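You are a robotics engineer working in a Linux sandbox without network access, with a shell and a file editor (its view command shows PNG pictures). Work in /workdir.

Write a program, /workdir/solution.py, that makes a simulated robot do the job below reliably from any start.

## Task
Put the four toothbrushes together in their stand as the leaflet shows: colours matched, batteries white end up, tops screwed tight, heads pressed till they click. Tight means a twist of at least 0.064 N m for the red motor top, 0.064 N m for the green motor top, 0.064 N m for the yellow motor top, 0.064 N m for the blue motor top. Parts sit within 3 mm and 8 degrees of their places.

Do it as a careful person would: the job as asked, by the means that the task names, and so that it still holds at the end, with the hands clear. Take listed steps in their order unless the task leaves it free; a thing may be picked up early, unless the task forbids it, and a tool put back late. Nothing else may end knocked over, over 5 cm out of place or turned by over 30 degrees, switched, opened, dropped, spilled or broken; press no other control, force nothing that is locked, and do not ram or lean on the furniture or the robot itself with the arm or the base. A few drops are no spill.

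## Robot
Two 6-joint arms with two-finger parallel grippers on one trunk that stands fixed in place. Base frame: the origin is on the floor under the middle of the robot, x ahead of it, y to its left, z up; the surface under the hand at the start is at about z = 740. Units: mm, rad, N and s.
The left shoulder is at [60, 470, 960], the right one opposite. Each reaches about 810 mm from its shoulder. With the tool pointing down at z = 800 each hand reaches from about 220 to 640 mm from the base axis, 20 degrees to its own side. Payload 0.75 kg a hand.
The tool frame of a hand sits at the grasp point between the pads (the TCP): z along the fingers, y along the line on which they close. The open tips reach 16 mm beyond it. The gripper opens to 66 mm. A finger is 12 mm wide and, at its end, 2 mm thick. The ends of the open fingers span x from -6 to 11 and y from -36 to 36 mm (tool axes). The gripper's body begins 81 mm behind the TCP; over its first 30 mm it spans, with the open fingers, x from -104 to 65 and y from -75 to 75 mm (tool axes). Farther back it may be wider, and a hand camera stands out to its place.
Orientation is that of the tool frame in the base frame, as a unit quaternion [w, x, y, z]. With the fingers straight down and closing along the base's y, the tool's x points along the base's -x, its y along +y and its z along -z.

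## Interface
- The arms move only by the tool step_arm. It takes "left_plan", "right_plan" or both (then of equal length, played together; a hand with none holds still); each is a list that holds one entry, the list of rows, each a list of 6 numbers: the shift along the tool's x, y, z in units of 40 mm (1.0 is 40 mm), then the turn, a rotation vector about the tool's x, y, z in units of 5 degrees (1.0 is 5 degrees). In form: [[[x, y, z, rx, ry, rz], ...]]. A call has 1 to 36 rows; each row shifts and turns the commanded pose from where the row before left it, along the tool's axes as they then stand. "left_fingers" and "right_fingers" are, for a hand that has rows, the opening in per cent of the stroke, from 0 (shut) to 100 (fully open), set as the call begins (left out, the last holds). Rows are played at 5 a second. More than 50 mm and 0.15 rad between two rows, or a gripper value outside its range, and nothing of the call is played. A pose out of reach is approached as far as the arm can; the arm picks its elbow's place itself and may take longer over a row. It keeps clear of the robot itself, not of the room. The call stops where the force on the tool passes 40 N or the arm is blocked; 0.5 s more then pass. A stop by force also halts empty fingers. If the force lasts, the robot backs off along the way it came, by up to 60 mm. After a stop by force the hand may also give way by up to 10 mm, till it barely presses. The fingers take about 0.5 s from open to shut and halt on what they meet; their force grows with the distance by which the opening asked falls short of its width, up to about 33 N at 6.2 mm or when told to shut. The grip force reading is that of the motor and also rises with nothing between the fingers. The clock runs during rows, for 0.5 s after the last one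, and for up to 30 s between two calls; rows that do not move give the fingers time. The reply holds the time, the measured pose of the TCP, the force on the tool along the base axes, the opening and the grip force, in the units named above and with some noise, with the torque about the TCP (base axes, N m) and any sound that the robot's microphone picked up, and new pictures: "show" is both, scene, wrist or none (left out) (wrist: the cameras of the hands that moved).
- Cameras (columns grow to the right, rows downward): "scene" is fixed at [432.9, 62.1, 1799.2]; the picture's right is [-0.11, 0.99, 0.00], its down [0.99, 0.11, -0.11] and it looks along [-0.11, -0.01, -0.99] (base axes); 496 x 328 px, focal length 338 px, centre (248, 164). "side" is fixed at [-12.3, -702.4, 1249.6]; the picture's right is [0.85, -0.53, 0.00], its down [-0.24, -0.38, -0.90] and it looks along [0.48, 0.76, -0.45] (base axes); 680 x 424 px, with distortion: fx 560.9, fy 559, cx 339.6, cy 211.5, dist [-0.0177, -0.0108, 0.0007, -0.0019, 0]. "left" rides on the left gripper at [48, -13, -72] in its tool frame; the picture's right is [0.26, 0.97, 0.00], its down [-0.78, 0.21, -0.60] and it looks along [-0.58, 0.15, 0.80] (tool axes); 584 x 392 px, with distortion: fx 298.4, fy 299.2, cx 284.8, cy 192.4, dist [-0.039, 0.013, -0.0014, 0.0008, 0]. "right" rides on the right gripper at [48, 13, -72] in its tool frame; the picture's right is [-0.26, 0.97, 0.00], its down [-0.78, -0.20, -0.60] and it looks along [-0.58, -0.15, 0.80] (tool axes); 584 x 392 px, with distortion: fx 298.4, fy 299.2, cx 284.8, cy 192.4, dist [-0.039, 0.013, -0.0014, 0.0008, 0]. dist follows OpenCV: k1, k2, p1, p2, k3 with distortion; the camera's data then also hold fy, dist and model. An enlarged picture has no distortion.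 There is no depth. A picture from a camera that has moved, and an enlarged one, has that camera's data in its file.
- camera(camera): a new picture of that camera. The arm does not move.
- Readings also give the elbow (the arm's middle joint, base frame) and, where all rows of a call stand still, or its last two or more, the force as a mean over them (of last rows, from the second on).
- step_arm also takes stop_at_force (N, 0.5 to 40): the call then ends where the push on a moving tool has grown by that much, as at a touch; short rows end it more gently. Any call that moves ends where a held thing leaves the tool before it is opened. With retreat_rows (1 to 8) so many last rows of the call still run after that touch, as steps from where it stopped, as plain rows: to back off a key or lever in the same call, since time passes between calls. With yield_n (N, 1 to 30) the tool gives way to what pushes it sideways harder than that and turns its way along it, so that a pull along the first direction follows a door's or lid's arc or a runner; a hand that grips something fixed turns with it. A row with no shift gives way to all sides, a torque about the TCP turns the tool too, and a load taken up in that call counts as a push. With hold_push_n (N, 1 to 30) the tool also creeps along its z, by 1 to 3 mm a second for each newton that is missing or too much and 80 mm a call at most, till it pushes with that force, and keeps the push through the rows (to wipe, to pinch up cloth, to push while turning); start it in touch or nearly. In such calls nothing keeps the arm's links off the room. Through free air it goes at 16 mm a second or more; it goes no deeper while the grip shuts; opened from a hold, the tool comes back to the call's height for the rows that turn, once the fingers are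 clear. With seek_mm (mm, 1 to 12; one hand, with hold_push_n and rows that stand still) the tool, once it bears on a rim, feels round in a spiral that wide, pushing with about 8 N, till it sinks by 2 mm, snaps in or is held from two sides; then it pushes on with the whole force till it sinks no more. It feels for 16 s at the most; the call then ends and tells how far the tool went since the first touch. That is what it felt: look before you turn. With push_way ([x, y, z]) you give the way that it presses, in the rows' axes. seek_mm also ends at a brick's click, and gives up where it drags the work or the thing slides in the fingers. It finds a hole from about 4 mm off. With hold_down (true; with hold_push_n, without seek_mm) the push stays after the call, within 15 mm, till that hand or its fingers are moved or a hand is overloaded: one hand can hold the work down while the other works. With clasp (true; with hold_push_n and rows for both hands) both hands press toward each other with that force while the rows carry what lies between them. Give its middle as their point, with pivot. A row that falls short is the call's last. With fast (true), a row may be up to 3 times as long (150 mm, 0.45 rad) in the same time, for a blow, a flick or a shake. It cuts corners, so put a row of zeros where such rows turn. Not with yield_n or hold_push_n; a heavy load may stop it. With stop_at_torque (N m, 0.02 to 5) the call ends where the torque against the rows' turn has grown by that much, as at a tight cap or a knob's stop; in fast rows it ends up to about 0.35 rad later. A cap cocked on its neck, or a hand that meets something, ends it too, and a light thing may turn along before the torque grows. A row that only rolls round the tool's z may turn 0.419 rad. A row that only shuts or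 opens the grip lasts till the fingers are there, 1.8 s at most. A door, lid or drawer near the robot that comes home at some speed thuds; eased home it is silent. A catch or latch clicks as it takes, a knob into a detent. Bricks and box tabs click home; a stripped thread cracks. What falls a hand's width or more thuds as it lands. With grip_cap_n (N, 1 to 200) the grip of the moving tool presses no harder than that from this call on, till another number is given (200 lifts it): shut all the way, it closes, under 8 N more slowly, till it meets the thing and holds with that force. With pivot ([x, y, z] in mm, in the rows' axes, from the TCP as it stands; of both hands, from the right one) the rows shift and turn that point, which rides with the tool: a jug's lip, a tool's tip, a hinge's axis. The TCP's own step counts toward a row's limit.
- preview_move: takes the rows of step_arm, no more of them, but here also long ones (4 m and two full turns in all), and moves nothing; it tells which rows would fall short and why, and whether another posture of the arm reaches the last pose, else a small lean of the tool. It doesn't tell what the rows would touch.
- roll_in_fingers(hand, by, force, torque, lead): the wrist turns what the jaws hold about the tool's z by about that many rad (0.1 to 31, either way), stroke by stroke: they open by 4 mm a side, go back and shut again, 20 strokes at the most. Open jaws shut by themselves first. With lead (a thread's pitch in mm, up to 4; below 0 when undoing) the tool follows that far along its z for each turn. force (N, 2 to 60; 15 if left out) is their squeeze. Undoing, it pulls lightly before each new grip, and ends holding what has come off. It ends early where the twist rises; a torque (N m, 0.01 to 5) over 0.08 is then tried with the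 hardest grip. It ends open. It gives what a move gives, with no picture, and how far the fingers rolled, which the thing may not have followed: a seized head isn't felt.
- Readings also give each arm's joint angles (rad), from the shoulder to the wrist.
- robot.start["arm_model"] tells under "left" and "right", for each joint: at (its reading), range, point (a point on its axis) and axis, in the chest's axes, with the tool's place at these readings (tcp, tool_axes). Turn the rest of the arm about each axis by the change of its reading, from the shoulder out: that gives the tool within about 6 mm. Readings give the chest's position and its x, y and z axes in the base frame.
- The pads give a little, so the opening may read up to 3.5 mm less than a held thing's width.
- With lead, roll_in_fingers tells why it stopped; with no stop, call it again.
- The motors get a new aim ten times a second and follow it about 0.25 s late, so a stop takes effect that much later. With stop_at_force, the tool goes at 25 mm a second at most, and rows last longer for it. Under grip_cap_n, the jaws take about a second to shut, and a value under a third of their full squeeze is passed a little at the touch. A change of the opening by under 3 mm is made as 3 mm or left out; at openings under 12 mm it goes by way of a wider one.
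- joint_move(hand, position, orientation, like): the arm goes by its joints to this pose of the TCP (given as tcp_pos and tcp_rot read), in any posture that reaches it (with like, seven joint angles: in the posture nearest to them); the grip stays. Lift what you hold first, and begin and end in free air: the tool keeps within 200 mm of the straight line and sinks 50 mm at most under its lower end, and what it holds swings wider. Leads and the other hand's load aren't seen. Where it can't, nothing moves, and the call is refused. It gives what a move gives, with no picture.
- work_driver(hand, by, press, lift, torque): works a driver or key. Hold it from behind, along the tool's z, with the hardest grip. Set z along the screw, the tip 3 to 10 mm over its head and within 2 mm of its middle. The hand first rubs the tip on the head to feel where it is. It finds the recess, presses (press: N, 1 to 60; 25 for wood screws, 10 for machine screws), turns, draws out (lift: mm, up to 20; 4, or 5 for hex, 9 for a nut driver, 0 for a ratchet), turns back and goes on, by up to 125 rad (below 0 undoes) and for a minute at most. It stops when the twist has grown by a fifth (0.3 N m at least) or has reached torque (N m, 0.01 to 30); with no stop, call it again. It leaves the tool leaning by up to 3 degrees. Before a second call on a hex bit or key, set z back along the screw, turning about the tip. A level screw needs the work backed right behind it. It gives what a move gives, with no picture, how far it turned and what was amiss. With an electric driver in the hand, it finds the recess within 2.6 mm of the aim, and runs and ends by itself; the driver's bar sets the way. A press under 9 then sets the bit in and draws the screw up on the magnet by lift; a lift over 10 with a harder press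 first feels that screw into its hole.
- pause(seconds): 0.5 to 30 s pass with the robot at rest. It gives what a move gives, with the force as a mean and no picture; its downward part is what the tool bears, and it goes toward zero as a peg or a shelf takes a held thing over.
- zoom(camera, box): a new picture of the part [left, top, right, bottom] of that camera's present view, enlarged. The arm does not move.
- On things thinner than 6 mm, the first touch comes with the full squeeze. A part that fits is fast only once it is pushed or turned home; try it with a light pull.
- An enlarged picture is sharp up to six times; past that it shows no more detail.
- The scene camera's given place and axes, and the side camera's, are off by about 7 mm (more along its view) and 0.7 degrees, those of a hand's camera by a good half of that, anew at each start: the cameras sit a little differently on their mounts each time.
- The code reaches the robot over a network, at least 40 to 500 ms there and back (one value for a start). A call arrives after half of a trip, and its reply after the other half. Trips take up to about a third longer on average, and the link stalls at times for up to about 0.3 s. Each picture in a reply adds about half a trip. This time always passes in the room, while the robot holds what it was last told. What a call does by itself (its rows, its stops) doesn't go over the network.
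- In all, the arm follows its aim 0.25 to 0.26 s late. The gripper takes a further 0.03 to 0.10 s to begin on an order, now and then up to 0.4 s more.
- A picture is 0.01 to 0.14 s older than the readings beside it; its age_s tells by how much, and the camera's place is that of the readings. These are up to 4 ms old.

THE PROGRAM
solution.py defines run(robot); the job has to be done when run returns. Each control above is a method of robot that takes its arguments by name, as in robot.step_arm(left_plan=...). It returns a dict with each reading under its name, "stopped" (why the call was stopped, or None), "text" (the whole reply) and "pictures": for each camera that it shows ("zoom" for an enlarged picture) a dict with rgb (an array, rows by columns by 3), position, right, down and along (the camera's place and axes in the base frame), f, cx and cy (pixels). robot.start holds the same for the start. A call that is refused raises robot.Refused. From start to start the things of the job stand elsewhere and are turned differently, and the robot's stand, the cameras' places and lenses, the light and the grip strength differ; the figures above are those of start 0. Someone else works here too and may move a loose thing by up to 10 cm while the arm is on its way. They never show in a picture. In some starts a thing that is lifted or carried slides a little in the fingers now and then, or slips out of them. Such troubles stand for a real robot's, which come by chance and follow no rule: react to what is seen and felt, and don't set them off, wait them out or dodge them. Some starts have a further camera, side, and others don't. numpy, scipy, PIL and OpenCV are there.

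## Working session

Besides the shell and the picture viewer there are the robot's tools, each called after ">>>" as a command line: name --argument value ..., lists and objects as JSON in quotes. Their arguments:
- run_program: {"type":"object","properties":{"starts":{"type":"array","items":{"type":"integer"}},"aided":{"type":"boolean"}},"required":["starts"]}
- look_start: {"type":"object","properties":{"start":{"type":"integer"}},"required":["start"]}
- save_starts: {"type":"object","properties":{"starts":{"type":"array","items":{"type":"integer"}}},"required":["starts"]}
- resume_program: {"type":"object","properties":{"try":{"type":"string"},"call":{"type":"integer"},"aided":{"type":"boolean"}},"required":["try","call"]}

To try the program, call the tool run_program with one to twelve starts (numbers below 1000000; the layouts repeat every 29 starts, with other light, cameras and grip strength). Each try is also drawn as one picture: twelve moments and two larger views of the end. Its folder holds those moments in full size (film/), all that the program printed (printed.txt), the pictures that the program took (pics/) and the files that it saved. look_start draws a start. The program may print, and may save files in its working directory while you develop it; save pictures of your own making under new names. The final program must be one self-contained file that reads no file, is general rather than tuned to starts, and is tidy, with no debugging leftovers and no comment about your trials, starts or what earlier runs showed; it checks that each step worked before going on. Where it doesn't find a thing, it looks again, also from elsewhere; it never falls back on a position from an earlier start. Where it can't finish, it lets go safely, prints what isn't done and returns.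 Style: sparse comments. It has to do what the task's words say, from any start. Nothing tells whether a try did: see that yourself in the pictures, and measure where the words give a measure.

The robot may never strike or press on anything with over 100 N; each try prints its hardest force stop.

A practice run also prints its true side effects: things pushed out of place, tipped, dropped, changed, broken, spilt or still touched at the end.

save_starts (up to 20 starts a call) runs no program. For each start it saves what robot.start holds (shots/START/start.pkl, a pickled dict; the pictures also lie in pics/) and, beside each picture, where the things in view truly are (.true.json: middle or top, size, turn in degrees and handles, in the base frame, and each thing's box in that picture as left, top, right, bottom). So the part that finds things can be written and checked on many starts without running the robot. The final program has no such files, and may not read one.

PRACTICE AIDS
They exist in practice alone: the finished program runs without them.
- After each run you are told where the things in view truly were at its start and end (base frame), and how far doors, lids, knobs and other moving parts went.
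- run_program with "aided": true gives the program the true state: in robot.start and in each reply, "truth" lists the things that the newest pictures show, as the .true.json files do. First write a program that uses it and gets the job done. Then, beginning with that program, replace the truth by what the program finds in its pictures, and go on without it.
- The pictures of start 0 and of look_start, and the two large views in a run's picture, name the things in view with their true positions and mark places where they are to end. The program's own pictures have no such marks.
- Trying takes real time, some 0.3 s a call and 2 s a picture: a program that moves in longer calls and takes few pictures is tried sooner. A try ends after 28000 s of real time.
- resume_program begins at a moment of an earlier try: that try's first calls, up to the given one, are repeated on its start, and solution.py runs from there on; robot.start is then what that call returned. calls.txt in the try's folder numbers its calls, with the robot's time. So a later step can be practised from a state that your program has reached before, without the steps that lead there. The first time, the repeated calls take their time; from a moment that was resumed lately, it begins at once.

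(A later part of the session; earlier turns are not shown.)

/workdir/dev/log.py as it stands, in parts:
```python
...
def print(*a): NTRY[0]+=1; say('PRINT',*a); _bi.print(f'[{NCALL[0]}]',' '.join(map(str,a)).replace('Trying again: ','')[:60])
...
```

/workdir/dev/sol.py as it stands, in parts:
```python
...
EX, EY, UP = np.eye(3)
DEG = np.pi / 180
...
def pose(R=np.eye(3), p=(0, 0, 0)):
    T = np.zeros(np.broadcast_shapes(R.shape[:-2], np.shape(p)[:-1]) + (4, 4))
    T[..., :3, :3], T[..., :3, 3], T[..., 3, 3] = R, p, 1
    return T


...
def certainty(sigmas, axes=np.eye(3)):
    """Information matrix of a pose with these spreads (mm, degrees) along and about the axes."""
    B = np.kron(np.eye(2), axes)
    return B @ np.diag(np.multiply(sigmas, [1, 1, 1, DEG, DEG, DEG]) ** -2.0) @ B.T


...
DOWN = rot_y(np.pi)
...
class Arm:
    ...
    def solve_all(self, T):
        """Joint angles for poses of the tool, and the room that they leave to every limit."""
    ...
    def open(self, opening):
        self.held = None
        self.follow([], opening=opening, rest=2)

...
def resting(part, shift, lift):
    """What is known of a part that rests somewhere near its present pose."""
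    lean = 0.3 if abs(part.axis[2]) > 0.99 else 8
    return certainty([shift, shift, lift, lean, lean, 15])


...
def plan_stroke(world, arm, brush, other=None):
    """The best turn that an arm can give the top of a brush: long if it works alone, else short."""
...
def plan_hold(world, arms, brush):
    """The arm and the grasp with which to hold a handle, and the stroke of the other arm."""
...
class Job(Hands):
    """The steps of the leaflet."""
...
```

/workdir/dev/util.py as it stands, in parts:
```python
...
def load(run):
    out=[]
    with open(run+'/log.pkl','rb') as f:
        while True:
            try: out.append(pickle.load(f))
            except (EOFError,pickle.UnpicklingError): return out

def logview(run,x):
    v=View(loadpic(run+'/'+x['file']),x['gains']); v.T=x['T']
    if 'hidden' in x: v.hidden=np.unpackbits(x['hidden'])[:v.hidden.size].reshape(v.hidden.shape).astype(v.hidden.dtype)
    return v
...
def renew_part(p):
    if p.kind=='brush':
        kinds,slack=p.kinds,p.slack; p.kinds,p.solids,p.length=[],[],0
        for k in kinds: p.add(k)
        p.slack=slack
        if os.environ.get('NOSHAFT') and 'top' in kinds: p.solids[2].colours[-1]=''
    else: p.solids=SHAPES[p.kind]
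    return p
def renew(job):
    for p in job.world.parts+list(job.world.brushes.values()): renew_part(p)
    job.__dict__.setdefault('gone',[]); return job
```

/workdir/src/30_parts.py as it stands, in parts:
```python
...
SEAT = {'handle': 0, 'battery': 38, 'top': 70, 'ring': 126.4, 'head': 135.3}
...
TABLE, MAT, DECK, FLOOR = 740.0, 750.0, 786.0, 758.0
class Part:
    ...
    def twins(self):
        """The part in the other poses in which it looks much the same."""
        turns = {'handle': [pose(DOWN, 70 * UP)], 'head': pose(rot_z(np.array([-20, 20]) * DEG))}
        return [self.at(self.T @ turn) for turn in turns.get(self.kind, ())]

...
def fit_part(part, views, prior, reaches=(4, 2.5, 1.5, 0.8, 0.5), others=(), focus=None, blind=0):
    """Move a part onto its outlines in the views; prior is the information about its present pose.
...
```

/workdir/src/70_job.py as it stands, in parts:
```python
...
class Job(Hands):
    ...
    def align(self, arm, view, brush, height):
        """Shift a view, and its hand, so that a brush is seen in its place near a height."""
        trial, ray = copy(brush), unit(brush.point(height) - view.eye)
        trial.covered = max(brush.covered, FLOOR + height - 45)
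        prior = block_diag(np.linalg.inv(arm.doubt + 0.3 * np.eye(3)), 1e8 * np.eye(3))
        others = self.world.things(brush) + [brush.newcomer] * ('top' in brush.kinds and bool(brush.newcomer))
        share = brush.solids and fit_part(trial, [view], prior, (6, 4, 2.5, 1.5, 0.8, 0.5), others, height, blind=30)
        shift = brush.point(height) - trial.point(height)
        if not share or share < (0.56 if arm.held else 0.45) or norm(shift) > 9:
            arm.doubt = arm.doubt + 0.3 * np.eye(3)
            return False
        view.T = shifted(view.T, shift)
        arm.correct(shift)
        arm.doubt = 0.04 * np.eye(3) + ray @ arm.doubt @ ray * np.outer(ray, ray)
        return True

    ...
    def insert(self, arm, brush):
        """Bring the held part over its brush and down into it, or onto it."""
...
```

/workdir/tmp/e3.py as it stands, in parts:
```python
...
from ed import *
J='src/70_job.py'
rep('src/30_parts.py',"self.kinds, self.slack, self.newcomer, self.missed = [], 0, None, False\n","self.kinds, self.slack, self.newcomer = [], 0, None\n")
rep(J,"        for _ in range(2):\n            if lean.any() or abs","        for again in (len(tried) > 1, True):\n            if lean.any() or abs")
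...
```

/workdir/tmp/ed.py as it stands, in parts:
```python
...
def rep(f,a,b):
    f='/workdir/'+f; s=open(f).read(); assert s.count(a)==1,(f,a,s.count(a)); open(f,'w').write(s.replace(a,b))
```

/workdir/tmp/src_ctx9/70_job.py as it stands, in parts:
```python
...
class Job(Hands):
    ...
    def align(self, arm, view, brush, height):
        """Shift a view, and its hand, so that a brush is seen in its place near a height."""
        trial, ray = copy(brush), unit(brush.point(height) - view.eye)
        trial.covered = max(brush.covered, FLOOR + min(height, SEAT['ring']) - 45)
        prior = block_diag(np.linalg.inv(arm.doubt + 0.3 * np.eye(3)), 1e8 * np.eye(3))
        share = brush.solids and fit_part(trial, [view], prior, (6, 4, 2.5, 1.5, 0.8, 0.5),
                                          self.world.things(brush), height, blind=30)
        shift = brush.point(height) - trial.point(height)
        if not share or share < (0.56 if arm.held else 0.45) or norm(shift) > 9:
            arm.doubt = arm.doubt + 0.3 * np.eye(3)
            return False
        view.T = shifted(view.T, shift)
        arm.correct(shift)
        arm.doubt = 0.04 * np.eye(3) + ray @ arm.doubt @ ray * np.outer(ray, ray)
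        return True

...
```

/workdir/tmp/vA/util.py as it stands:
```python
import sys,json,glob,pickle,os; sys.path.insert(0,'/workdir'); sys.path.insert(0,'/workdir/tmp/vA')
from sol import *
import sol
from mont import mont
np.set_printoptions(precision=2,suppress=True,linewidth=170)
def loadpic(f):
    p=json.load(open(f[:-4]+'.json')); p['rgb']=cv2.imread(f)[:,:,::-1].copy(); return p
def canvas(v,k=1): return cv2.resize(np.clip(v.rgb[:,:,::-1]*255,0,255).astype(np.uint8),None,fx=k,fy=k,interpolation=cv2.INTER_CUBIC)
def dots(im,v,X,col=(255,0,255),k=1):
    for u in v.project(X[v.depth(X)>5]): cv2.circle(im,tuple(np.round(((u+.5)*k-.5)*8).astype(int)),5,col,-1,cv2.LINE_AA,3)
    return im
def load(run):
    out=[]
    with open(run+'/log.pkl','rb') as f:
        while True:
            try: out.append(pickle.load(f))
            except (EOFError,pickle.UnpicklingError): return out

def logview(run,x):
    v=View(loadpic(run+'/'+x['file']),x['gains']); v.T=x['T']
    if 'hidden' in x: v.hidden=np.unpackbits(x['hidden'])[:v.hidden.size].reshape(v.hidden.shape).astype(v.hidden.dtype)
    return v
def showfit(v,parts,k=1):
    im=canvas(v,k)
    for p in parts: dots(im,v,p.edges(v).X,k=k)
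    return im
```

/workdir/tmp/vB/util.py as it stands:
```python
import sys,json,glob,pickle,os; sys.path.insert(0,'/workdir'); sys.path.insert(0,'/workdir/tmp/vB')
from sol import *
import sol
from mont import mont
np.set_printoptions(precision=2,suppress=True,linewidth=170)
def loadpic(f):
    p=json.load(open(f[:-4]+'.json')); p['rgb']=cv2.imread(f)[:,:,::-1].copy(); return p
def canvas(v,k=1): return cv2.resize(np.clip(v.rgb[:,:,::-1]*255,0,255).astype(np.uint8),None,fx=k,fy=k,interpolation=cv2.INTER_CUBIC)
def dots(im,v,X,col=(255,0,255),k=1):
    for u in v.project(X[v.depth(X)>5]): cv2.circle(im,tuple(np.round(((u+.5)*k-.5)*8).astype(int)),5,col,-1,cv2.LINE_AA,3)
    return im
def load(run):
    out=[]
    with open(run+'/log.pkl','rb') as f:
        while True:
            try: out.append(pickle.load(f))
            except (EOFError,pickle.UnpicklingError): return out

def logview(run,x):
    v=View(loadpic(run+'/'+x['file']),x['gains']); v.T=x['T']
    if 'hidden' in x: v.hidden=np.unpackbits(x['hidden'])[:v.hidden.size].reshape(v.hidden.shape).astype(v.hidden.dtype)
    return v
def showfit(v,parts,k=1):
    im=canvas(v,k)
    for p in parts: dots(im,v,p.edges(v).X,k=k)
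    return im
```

View /workdir/tmp/m.png

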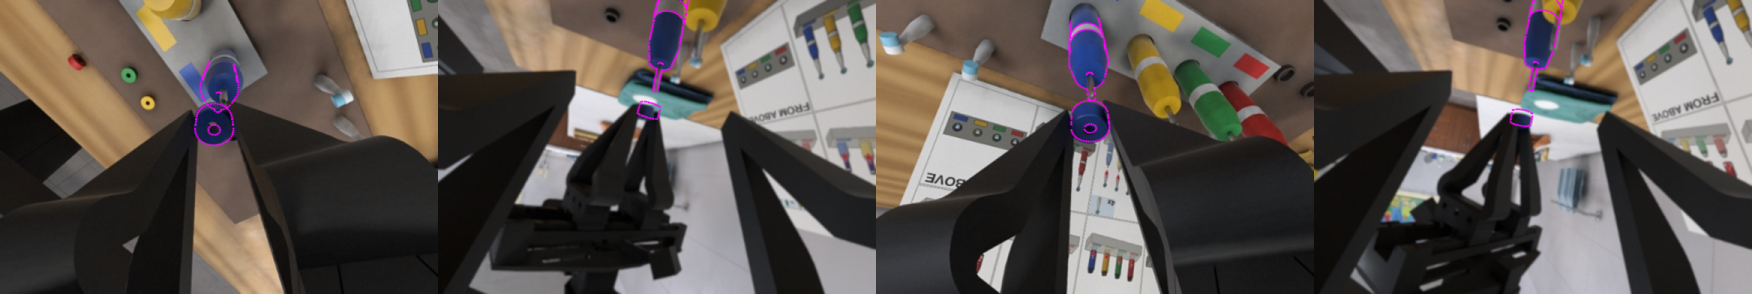

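```bash
cd /workdir && python3 - <<'EOF'
import sys; sys.path.insert(0,'/workdir/tmp')
from ed import *
rep('src/70_job.py',"FLOOR + height - 45)","FLOOR + min(height, SEAT['ring']) - 45)")
EOF
python3 build.py; export OMP_NUM_THREADS=1 OPENBLAS_NUM_THREADS=1; (ONLY="ring head" python3 dev/replay.py 033 > tmp/r1.txt 2>&1) & (python3 dev/replay.py 033_start126 handle > tmp/r2.txt 2>&1); wait; cat tmp/r1.txt; head -14 tmp/r2.txt; ./lv 033_start126 55 100 | grep -E "MOUNT|measure|held|inspect|plan|PRINT" | cut -c1-220
```

```text
('head', False) 46 seen 46 searched 46 median [-0.  -0.2  0.4  0.1] p80 [0.7 0.9 0.7 0.5] max [1.3 1.2 1.1 1.5]
('head', True) 35 seen 35 searched 35 median [-0.  -0.1  0.6  0.3] p80 [0.5 1.  1.  0.7] max [0.6 1.2 1.8 1.3]
('ring', False) 41 seen 41 searched 1 median [ 0.2 -0.1  0.  -0.6] p80 [0.6 0.6 0.6 1.5] max [  1.5   1.3   1.8 178.6]
('ring', True) 38 seen 38 searched 0 median [ 0.  -0.4  0.1  0.4] p80 [0.6 0.8 0.9 1.7] max [  1.3   2.1   2.8 178.1]
126 54 han F 1 [nan nan nan nan] [0.9, 0.67] 2
126 58 han   1 [nan nan nan nan] [0.85, 0.62] 2
126 79 han F 1 [nan nan nan nan] [0.72, 0.6] 2
126 83 han   1 [nan nan nan nan] [0.63, 0.55] 2
126 103 han F 1 [nan nan nan nan] [0.78, 0.51] 2
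126 107 han   1 [nan nan nan nan] [0.79, 0.51] 2
126 131 han F 1 [nan nan nan nan] [0.87, 0.68] 2
126 135 han   1 [nan nan nan nan] [0.84, 0.63] 2
('battery', False) 37 seen 37 searched 0 median [-2.4  0.2 -2.1 -0. ] p80 [3.  0.5 3.8 0.5] max [3.5 2.  6.2 0.9]
('battery', True) 19 seen 19 searched 0 median [-0.5  0.1 -0.9  0.1] p80 [2.  0.6 1.6 0.6] max [2.9 1.6 2.6 2. ]
('handle', False) 4 seen 4 searched 0
('handle', True) 4 seen 4 searched 0
[58 180s]   held True foot [-0.6 -0.4  0.3] turn [-0.1  0.1 -0.1] [0.85] [0.85, 0.82] TRUE [386.0, -87.0, 833.0] t7 y21.0
[63 196s]    > ['the right tool went since the first touch: [0.6, 0.7, -3.4]', 'stopped in row 3 (right hand): it sank and bears again, or is held from two sides; the commanded pose is now the measured one']
[66 199s]  inspect blue handle True [-1.2  0.2  0.3] [-0.  -0.3 54.9] [0.82, 0.85, 0.17, 0.12] TRUE [383.0, -85.0, 798.0] t0 y23.0
[66 199s] plan red handle left cost 8.91 take 80 give 80 open 35.80 tip s 56.26 
[66 199s] === MOUNT handle red brush
[66 199s]  plan red handle left cost 8.91 take 80 give 80 open 35.80 tip s 56.26 
[69 210s]  measure red handle True moved [ 0.8  1.5 -1. ] tilt 90 nudge [ 0.  0. -1.] [0.8, 0.51, 0.13, 0.79, 0.79, 0.8, 0.79, 0.78] TRUE [368.0, 382.0, 753.0] t90 y-173.0
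[69 210s]  plan red handle left cost 7.78 take 70 give 70 open 35.80 tip s 42.92 
[79 235s]   held True foot [1.3 1.4 0.8] turn [ 0.4 -0.4 -0.4] [0.72] [0.69, 0.75] TRUE [385.0, 102.0, 851.0] t180 y-12.0
[83 238s]   held True foot [-0.3 -1.5  0.3] turn [-2.2  1.5 -1.3] [0.64] [0.66, 0.58] TRUE [387.0, 103.0, 830.0] t172 y-12.0
[93 266s]  inspect red handle True [-0.6  0.1  0.7] [ 0.1 -0.2  0.8] [0.77, 0.62, 0.68, 0.74] TRUE [384.0, 100.0, 798.0] t180 y-14.0
[93 266s] plan green handle left cost 2.47 take 0 give 0 open 35.80 tip s 48.00 
[93 266s] === MOUNT handle green brush
[93 266s]  plan green handle left cost 2.47 take 0 give 0 open 35.80 tip s 48.00 
[95 274s]  measure green handle True moved [-1.1  0.   0. ] tilt 1 nudge [ 0.   0.  -0.8] [0.8, 0.2, 0.77, 0.6, 0.57, 0.51, 0.44, 0.79] TRUE [405.0, 303.0, 790.0] t0 y-90.0
[95 274s]  plan green handle left cost 2.05 take 0 give 0 open 35.80 tip s 48.00 
```

```bash
cd /workdir && python3 - <<'EOF'
import sys; sys.path.insert(0,'/workdir/tmp')
from ed import *
rep('src/30_parts.py',"[pose(DOWN, 70 * UP)]","pose(DOWN, np.outer([80, 70], UP))")
EOF
python3 build.py; cat > tmp/tw.py <<'EOF'
import sys; sys.path.insert(0,'/workdir/dev')
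from util import *
for run in sorted(glob.glob('/workdir/runs/033*')):
    L=load(run); out=[]
    for x in L:
        if x['kind']=='fit' and x['tag'] in('measure','inspect','held') and x['parts'][0].kind=='handle':
            p=renew_part(x['parts'][0]); v=logview(run,x)
            if x['tag']=='inspect': p.covered=FLOOR+29
            pr=lambda q: certainty([0.4,0.4,3,.5,.5,15]) if x['tag']=='inspect' else resting(q,5,2)
            if x['tag']=='held': continue
            s=[fit_part(q,[v],pr(q),(6,3.5,2,1.2,.8) if x['tag']=='measure' else (4,2.5,1.5,.8,.5)) for q in [copy(p)]+p.twins()]
            out.append(f"{x['n']}{x['tag'][0]}"+'/'.join(f'{100*a:.0f}' for a in s))
    print(run[-3:],*out)
EOF
export OMP_NUM_THREADS=1 OPENBLAS_NUM_THREADS=1; python3 tmp/tw.py;  ONLY=handle python3 dev/replay.py 033_start126 handle | head -8
```

```text
116 45m82/65/66 68i87/70/73 71m88/63/66 95i91/75/79 98m76/54/51 119i92/75/76 122m85/75/75 144i74/64/66
117 45m84/69/74 65i89/68/70 68m87/71/73 91i91/74/81 93m77/51/48 118i89/75/82 121m74/52/49 140i87/65/78
118 45m81/54/59 65i93/75/78 68m89/76/78 89i86/70/69 92m75/60/57 113i79/43/79 116m93/72/70 137i84/63/70
119 48m80/61/60 69i95/74/79 72m90/89/89 93i88/76/77 95m80/68/68 118i93/78/80 121m92/70/69 165m91/74/80 196i79/66/70
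120 45m74/60/53 66i93/76/80 69m92/79/78 91i87/75/58 94m80/64/64 140i90/72/83 143m93/73/76 165i83/71/73
121 45m86/64/62 64i89/63/59 67m88/76/86 86i92/76/82 89m64/29/38 121m95/78/73 140m85/77/72 161i93/76/83 164m89/69/72 184i82/66/71
122 45m93/77/77 67i12/25/29 70m58/42/35 90i89/74/82 93m72/48/47 113i88/70/73 116m82/61/55 140i92/75/73 143m87/63/62 167i86/75/75
123 50m75/49/47 75i93/73/80 78m90/79/79 100i91/72/82 103m91/70/74 127i82/62/72 130m94/80/75 155i79/70/79
124 45m92/72/75 69i93/73/84 72m88/69/68 97i88/74/84 99m88/62/62 101m89/69/62 115m90/67/74 137i95/81/84 140m81/56/60 171i90/73/70
125 45m87/65/65 71i85/65/67 74m72/57/53 97i92/29/83 100m81/56/53 120i90/70/76 123m86/77/80 148i83/65/63
126 45m87/70/70 66i80/61/64 69m50/89/22 93i76/94/70 95m84/66/68 117i94/76/84 120m91/81/80 144i91/75/85
127 45m88/72/70 77i93/75/73 80m82/65/60 99i88/70/74 102m88/69/73 121i89/75/77 124m95/74/79 143i84/73/76
126 54 han F 1 [nan nan nan nan] [0.9, 0.72, 0.67] 3
126 58 han   1 [nan nan nan nan] [0.85, 0.66, 0.62] 3
126 79 han F 1 [nan nan nan nan] [0.72, 0.93, 0.6] 3
126 83 han   1 [nan nan nan nan] [0.83, 0.65, 0.71] 3
126 103 han F 1 [nan nan nan nan] [0.78, 0.6, 0.51] 3
126 107 han   1 [nan nan nan nan] [0.79, 0.58, 0.51] 3
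126 131 han F 1 [nan nan nan nan] [0.87, 0.75, 0.68] 3
126 135 han   1 [nan nan nan nan] [0.84, 0.7, 0.63] 3
```

```bash
cd /workdir && cat tmp/pl.py | head -50; cat > tmp/st.py <<'EOF'
import sys,time; sys.path.insert(0,'/workdir/dev')
from util import *
for run in ['033_start119','033_start123','033_start116']:
    r='/workdir/runs/'+run; L=load(r); calls={x['n']:x for x in L if x['kind']=='call'}
    snaps=sorted(int(f.split('_')[-1][:-4]) for f in glob.glob(r+'/state_*.pkl'))
    for n in snaps:
        job=Job.__new__(Job); job.__dict__.update(pickle.load(open(f'{r}/state_{n}.pkl','rb'))); renew(job)
        b=[b for b in job.world.brushes.values() if b.slack==2]
        if not b: continue
        b=b[0]; m=n
        while 'left_tcp_pos' not in calls[m]['r']: m-=1
        job.link.readings=calls[m]['r']; t=time.time()
        s=min((plan_stroke(job.world,a,b) for a in job.arms),key=by_cost)
        g=lambda G: round(np.arctan2(-G[2,0],-G[2,2])/DEG)
        try: h,G,st=plan_hold(job.world,job.arms,b); o=(h.side,g(G),round(G[2,3]),'turn',g(st.poses[0]),round(st.poses[0][2,3]),round(st.sweep/DEG),round(st.cost,1),'slack',st.arm.solve_all(pose(p=b.foot)@st.poses)[1].min().round(2))
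        except Trouble as e: o=e
        print(run[-3:],n,b.colour,s.arm.side,g(s.poses[0]),round(s.sweep/DEG),round(s.cost,1),o,round(time.time()-t,1))
EOF
export OMP_NUM_THREADS=1 OPENBLAS_NUM_THREADS=1; python3 tmp/st.py
```

```text
import sys; sys.path.insert(0,'/workdir/tmp')
from sv import *
class L: pass
def mkarm(side,start=5):
    l=L(); l.readings=pickle.load(open(f'/workdir/shots/{start}/start.pkl','rb')); return Arm(l,side)
arms=[mkarm(s) for s in('left','right')]
def desc(G): 
    z=G[:3,2]; th=np.arctan2(-G[2,0],-G[2,2]); return f"{th/DEG:.0f}"
def tl(T): return f"{angle(T[:3,2],-UP)/DEG:.0f}"
def mkworld(S):
    T,P,lf,cl=pickle.load(open(f'/workdir/tmp/found{S}.pkl','rb')); w=World(Stand(T)); w.leaflet,w.cloths=lf,cl; w.parts=[Part(*x) for x in P]
    for p in w.parts: p.T=shifted(p.T,-UP*(w.stand.distance(p.hull()).min()))
    return w
if __name__=='__main__':
  for S in map(int,sys.argv[1:]):
    w=mkworld(S); t0=time.time(); out=[]
    for kind in SEAT:
        for c in('blue','red','yellow','green'):
            b=w.brushes[c]; cand=[p for p in w.parts if p.kind==kind and(p.colour==c or kind in('battery','head'))]
            if cand:
                p=min(cand,key=lambda p:norm(p.middle-b.foot)+ (p.middle[1]*(1 if c in('blue','yellow') else -1))); txt=''
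                for k in range(3):
                    try: m=Planner(w,arms,p).plan(pose(w.stand.T[:3,:3],b.foot+RELEASE[kind]*UP))
                    except Trouble as e: txt+='FAIL'; break
                    txt+=f"{m.arm.side[0]}{desc(m.give)}/{tl(p.T@m.take)}={m.cost:.0f}"
                    if m.final: break
                    p.T=m.goal; txt+=f">{'U' if p.T[2,2]>.5 else 'L'}>"
                if m.cost>8.5 or k or 'FAIL' in txt: out.append(f"{kind[0] if kind!='head' else 'D'}{c[0]}:{txt}")
                w.parts.remove(p)
            b.add(kind)
            if kind=='top':
                sk=min((plan_stroke(w,a,b) for a in arms),key=by_cost); txt=f"[{c[0]} {sk.arm.side[0]}{desc(sk.poses[0])}x{sk.sweep/DEG:.0f}"
                try: h,G,sk=plan_hold(w,arms,b); txt+=f" {sk.arm.side[0]}{desc(sk.poses[0])}x{sk.sweep/DEG:.0f}={sk.cost:.0f} h{desc(G)}]"
                except Trouble: txt+=' NOHOLD]'
                if S in(1,2,7,10,14): out.append(txt)
    print(S,round(time.time()-t0),*out,flush=True)
119 332 blue left 36 150 6.8 ('right', 60, 63, 'turn', 24, 109, 45, np.float64(5.4), 'slack', np.float64(0.28)) 8.2
119 451 red left 0 300 3.3 ('left', 60, 63, 'turn', 56, 114, 15, np.float64(13.5), 'slack', np.float64(0.09)) 1.0
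123 306 blue left 0 300 3.8 ('right', 60, 63, 'turn', 24, 109, 45, np.float64(5.3), 'slack', np.float64(0.24)) 9.8
123 402 red left 0 300 3.2 ('left', 60, 63, 'turn', 54, 114, 45, np.float64(8.0), 'slack', np.float64(0.08)) 1.4
123 523 green left 0 300 3.5 ('right', 70, 61, 'turn', -12, 110, 45, np.float64(4.3), 'slack', np.float64(0.52)) 4.0
123 730 yellow left 0 300 3.6 ('right', 65, 62, 'turn', -18, 110, 45, np.float64(5.3), 'slack', np.float64(0.34)) 7.4
116 267 blue right 0 300 3.6 ('left', 70, 61, 'turn', -12, 110, 45, np.float64(4.6), 'slack', np.float64(0.4)) 6.6
```

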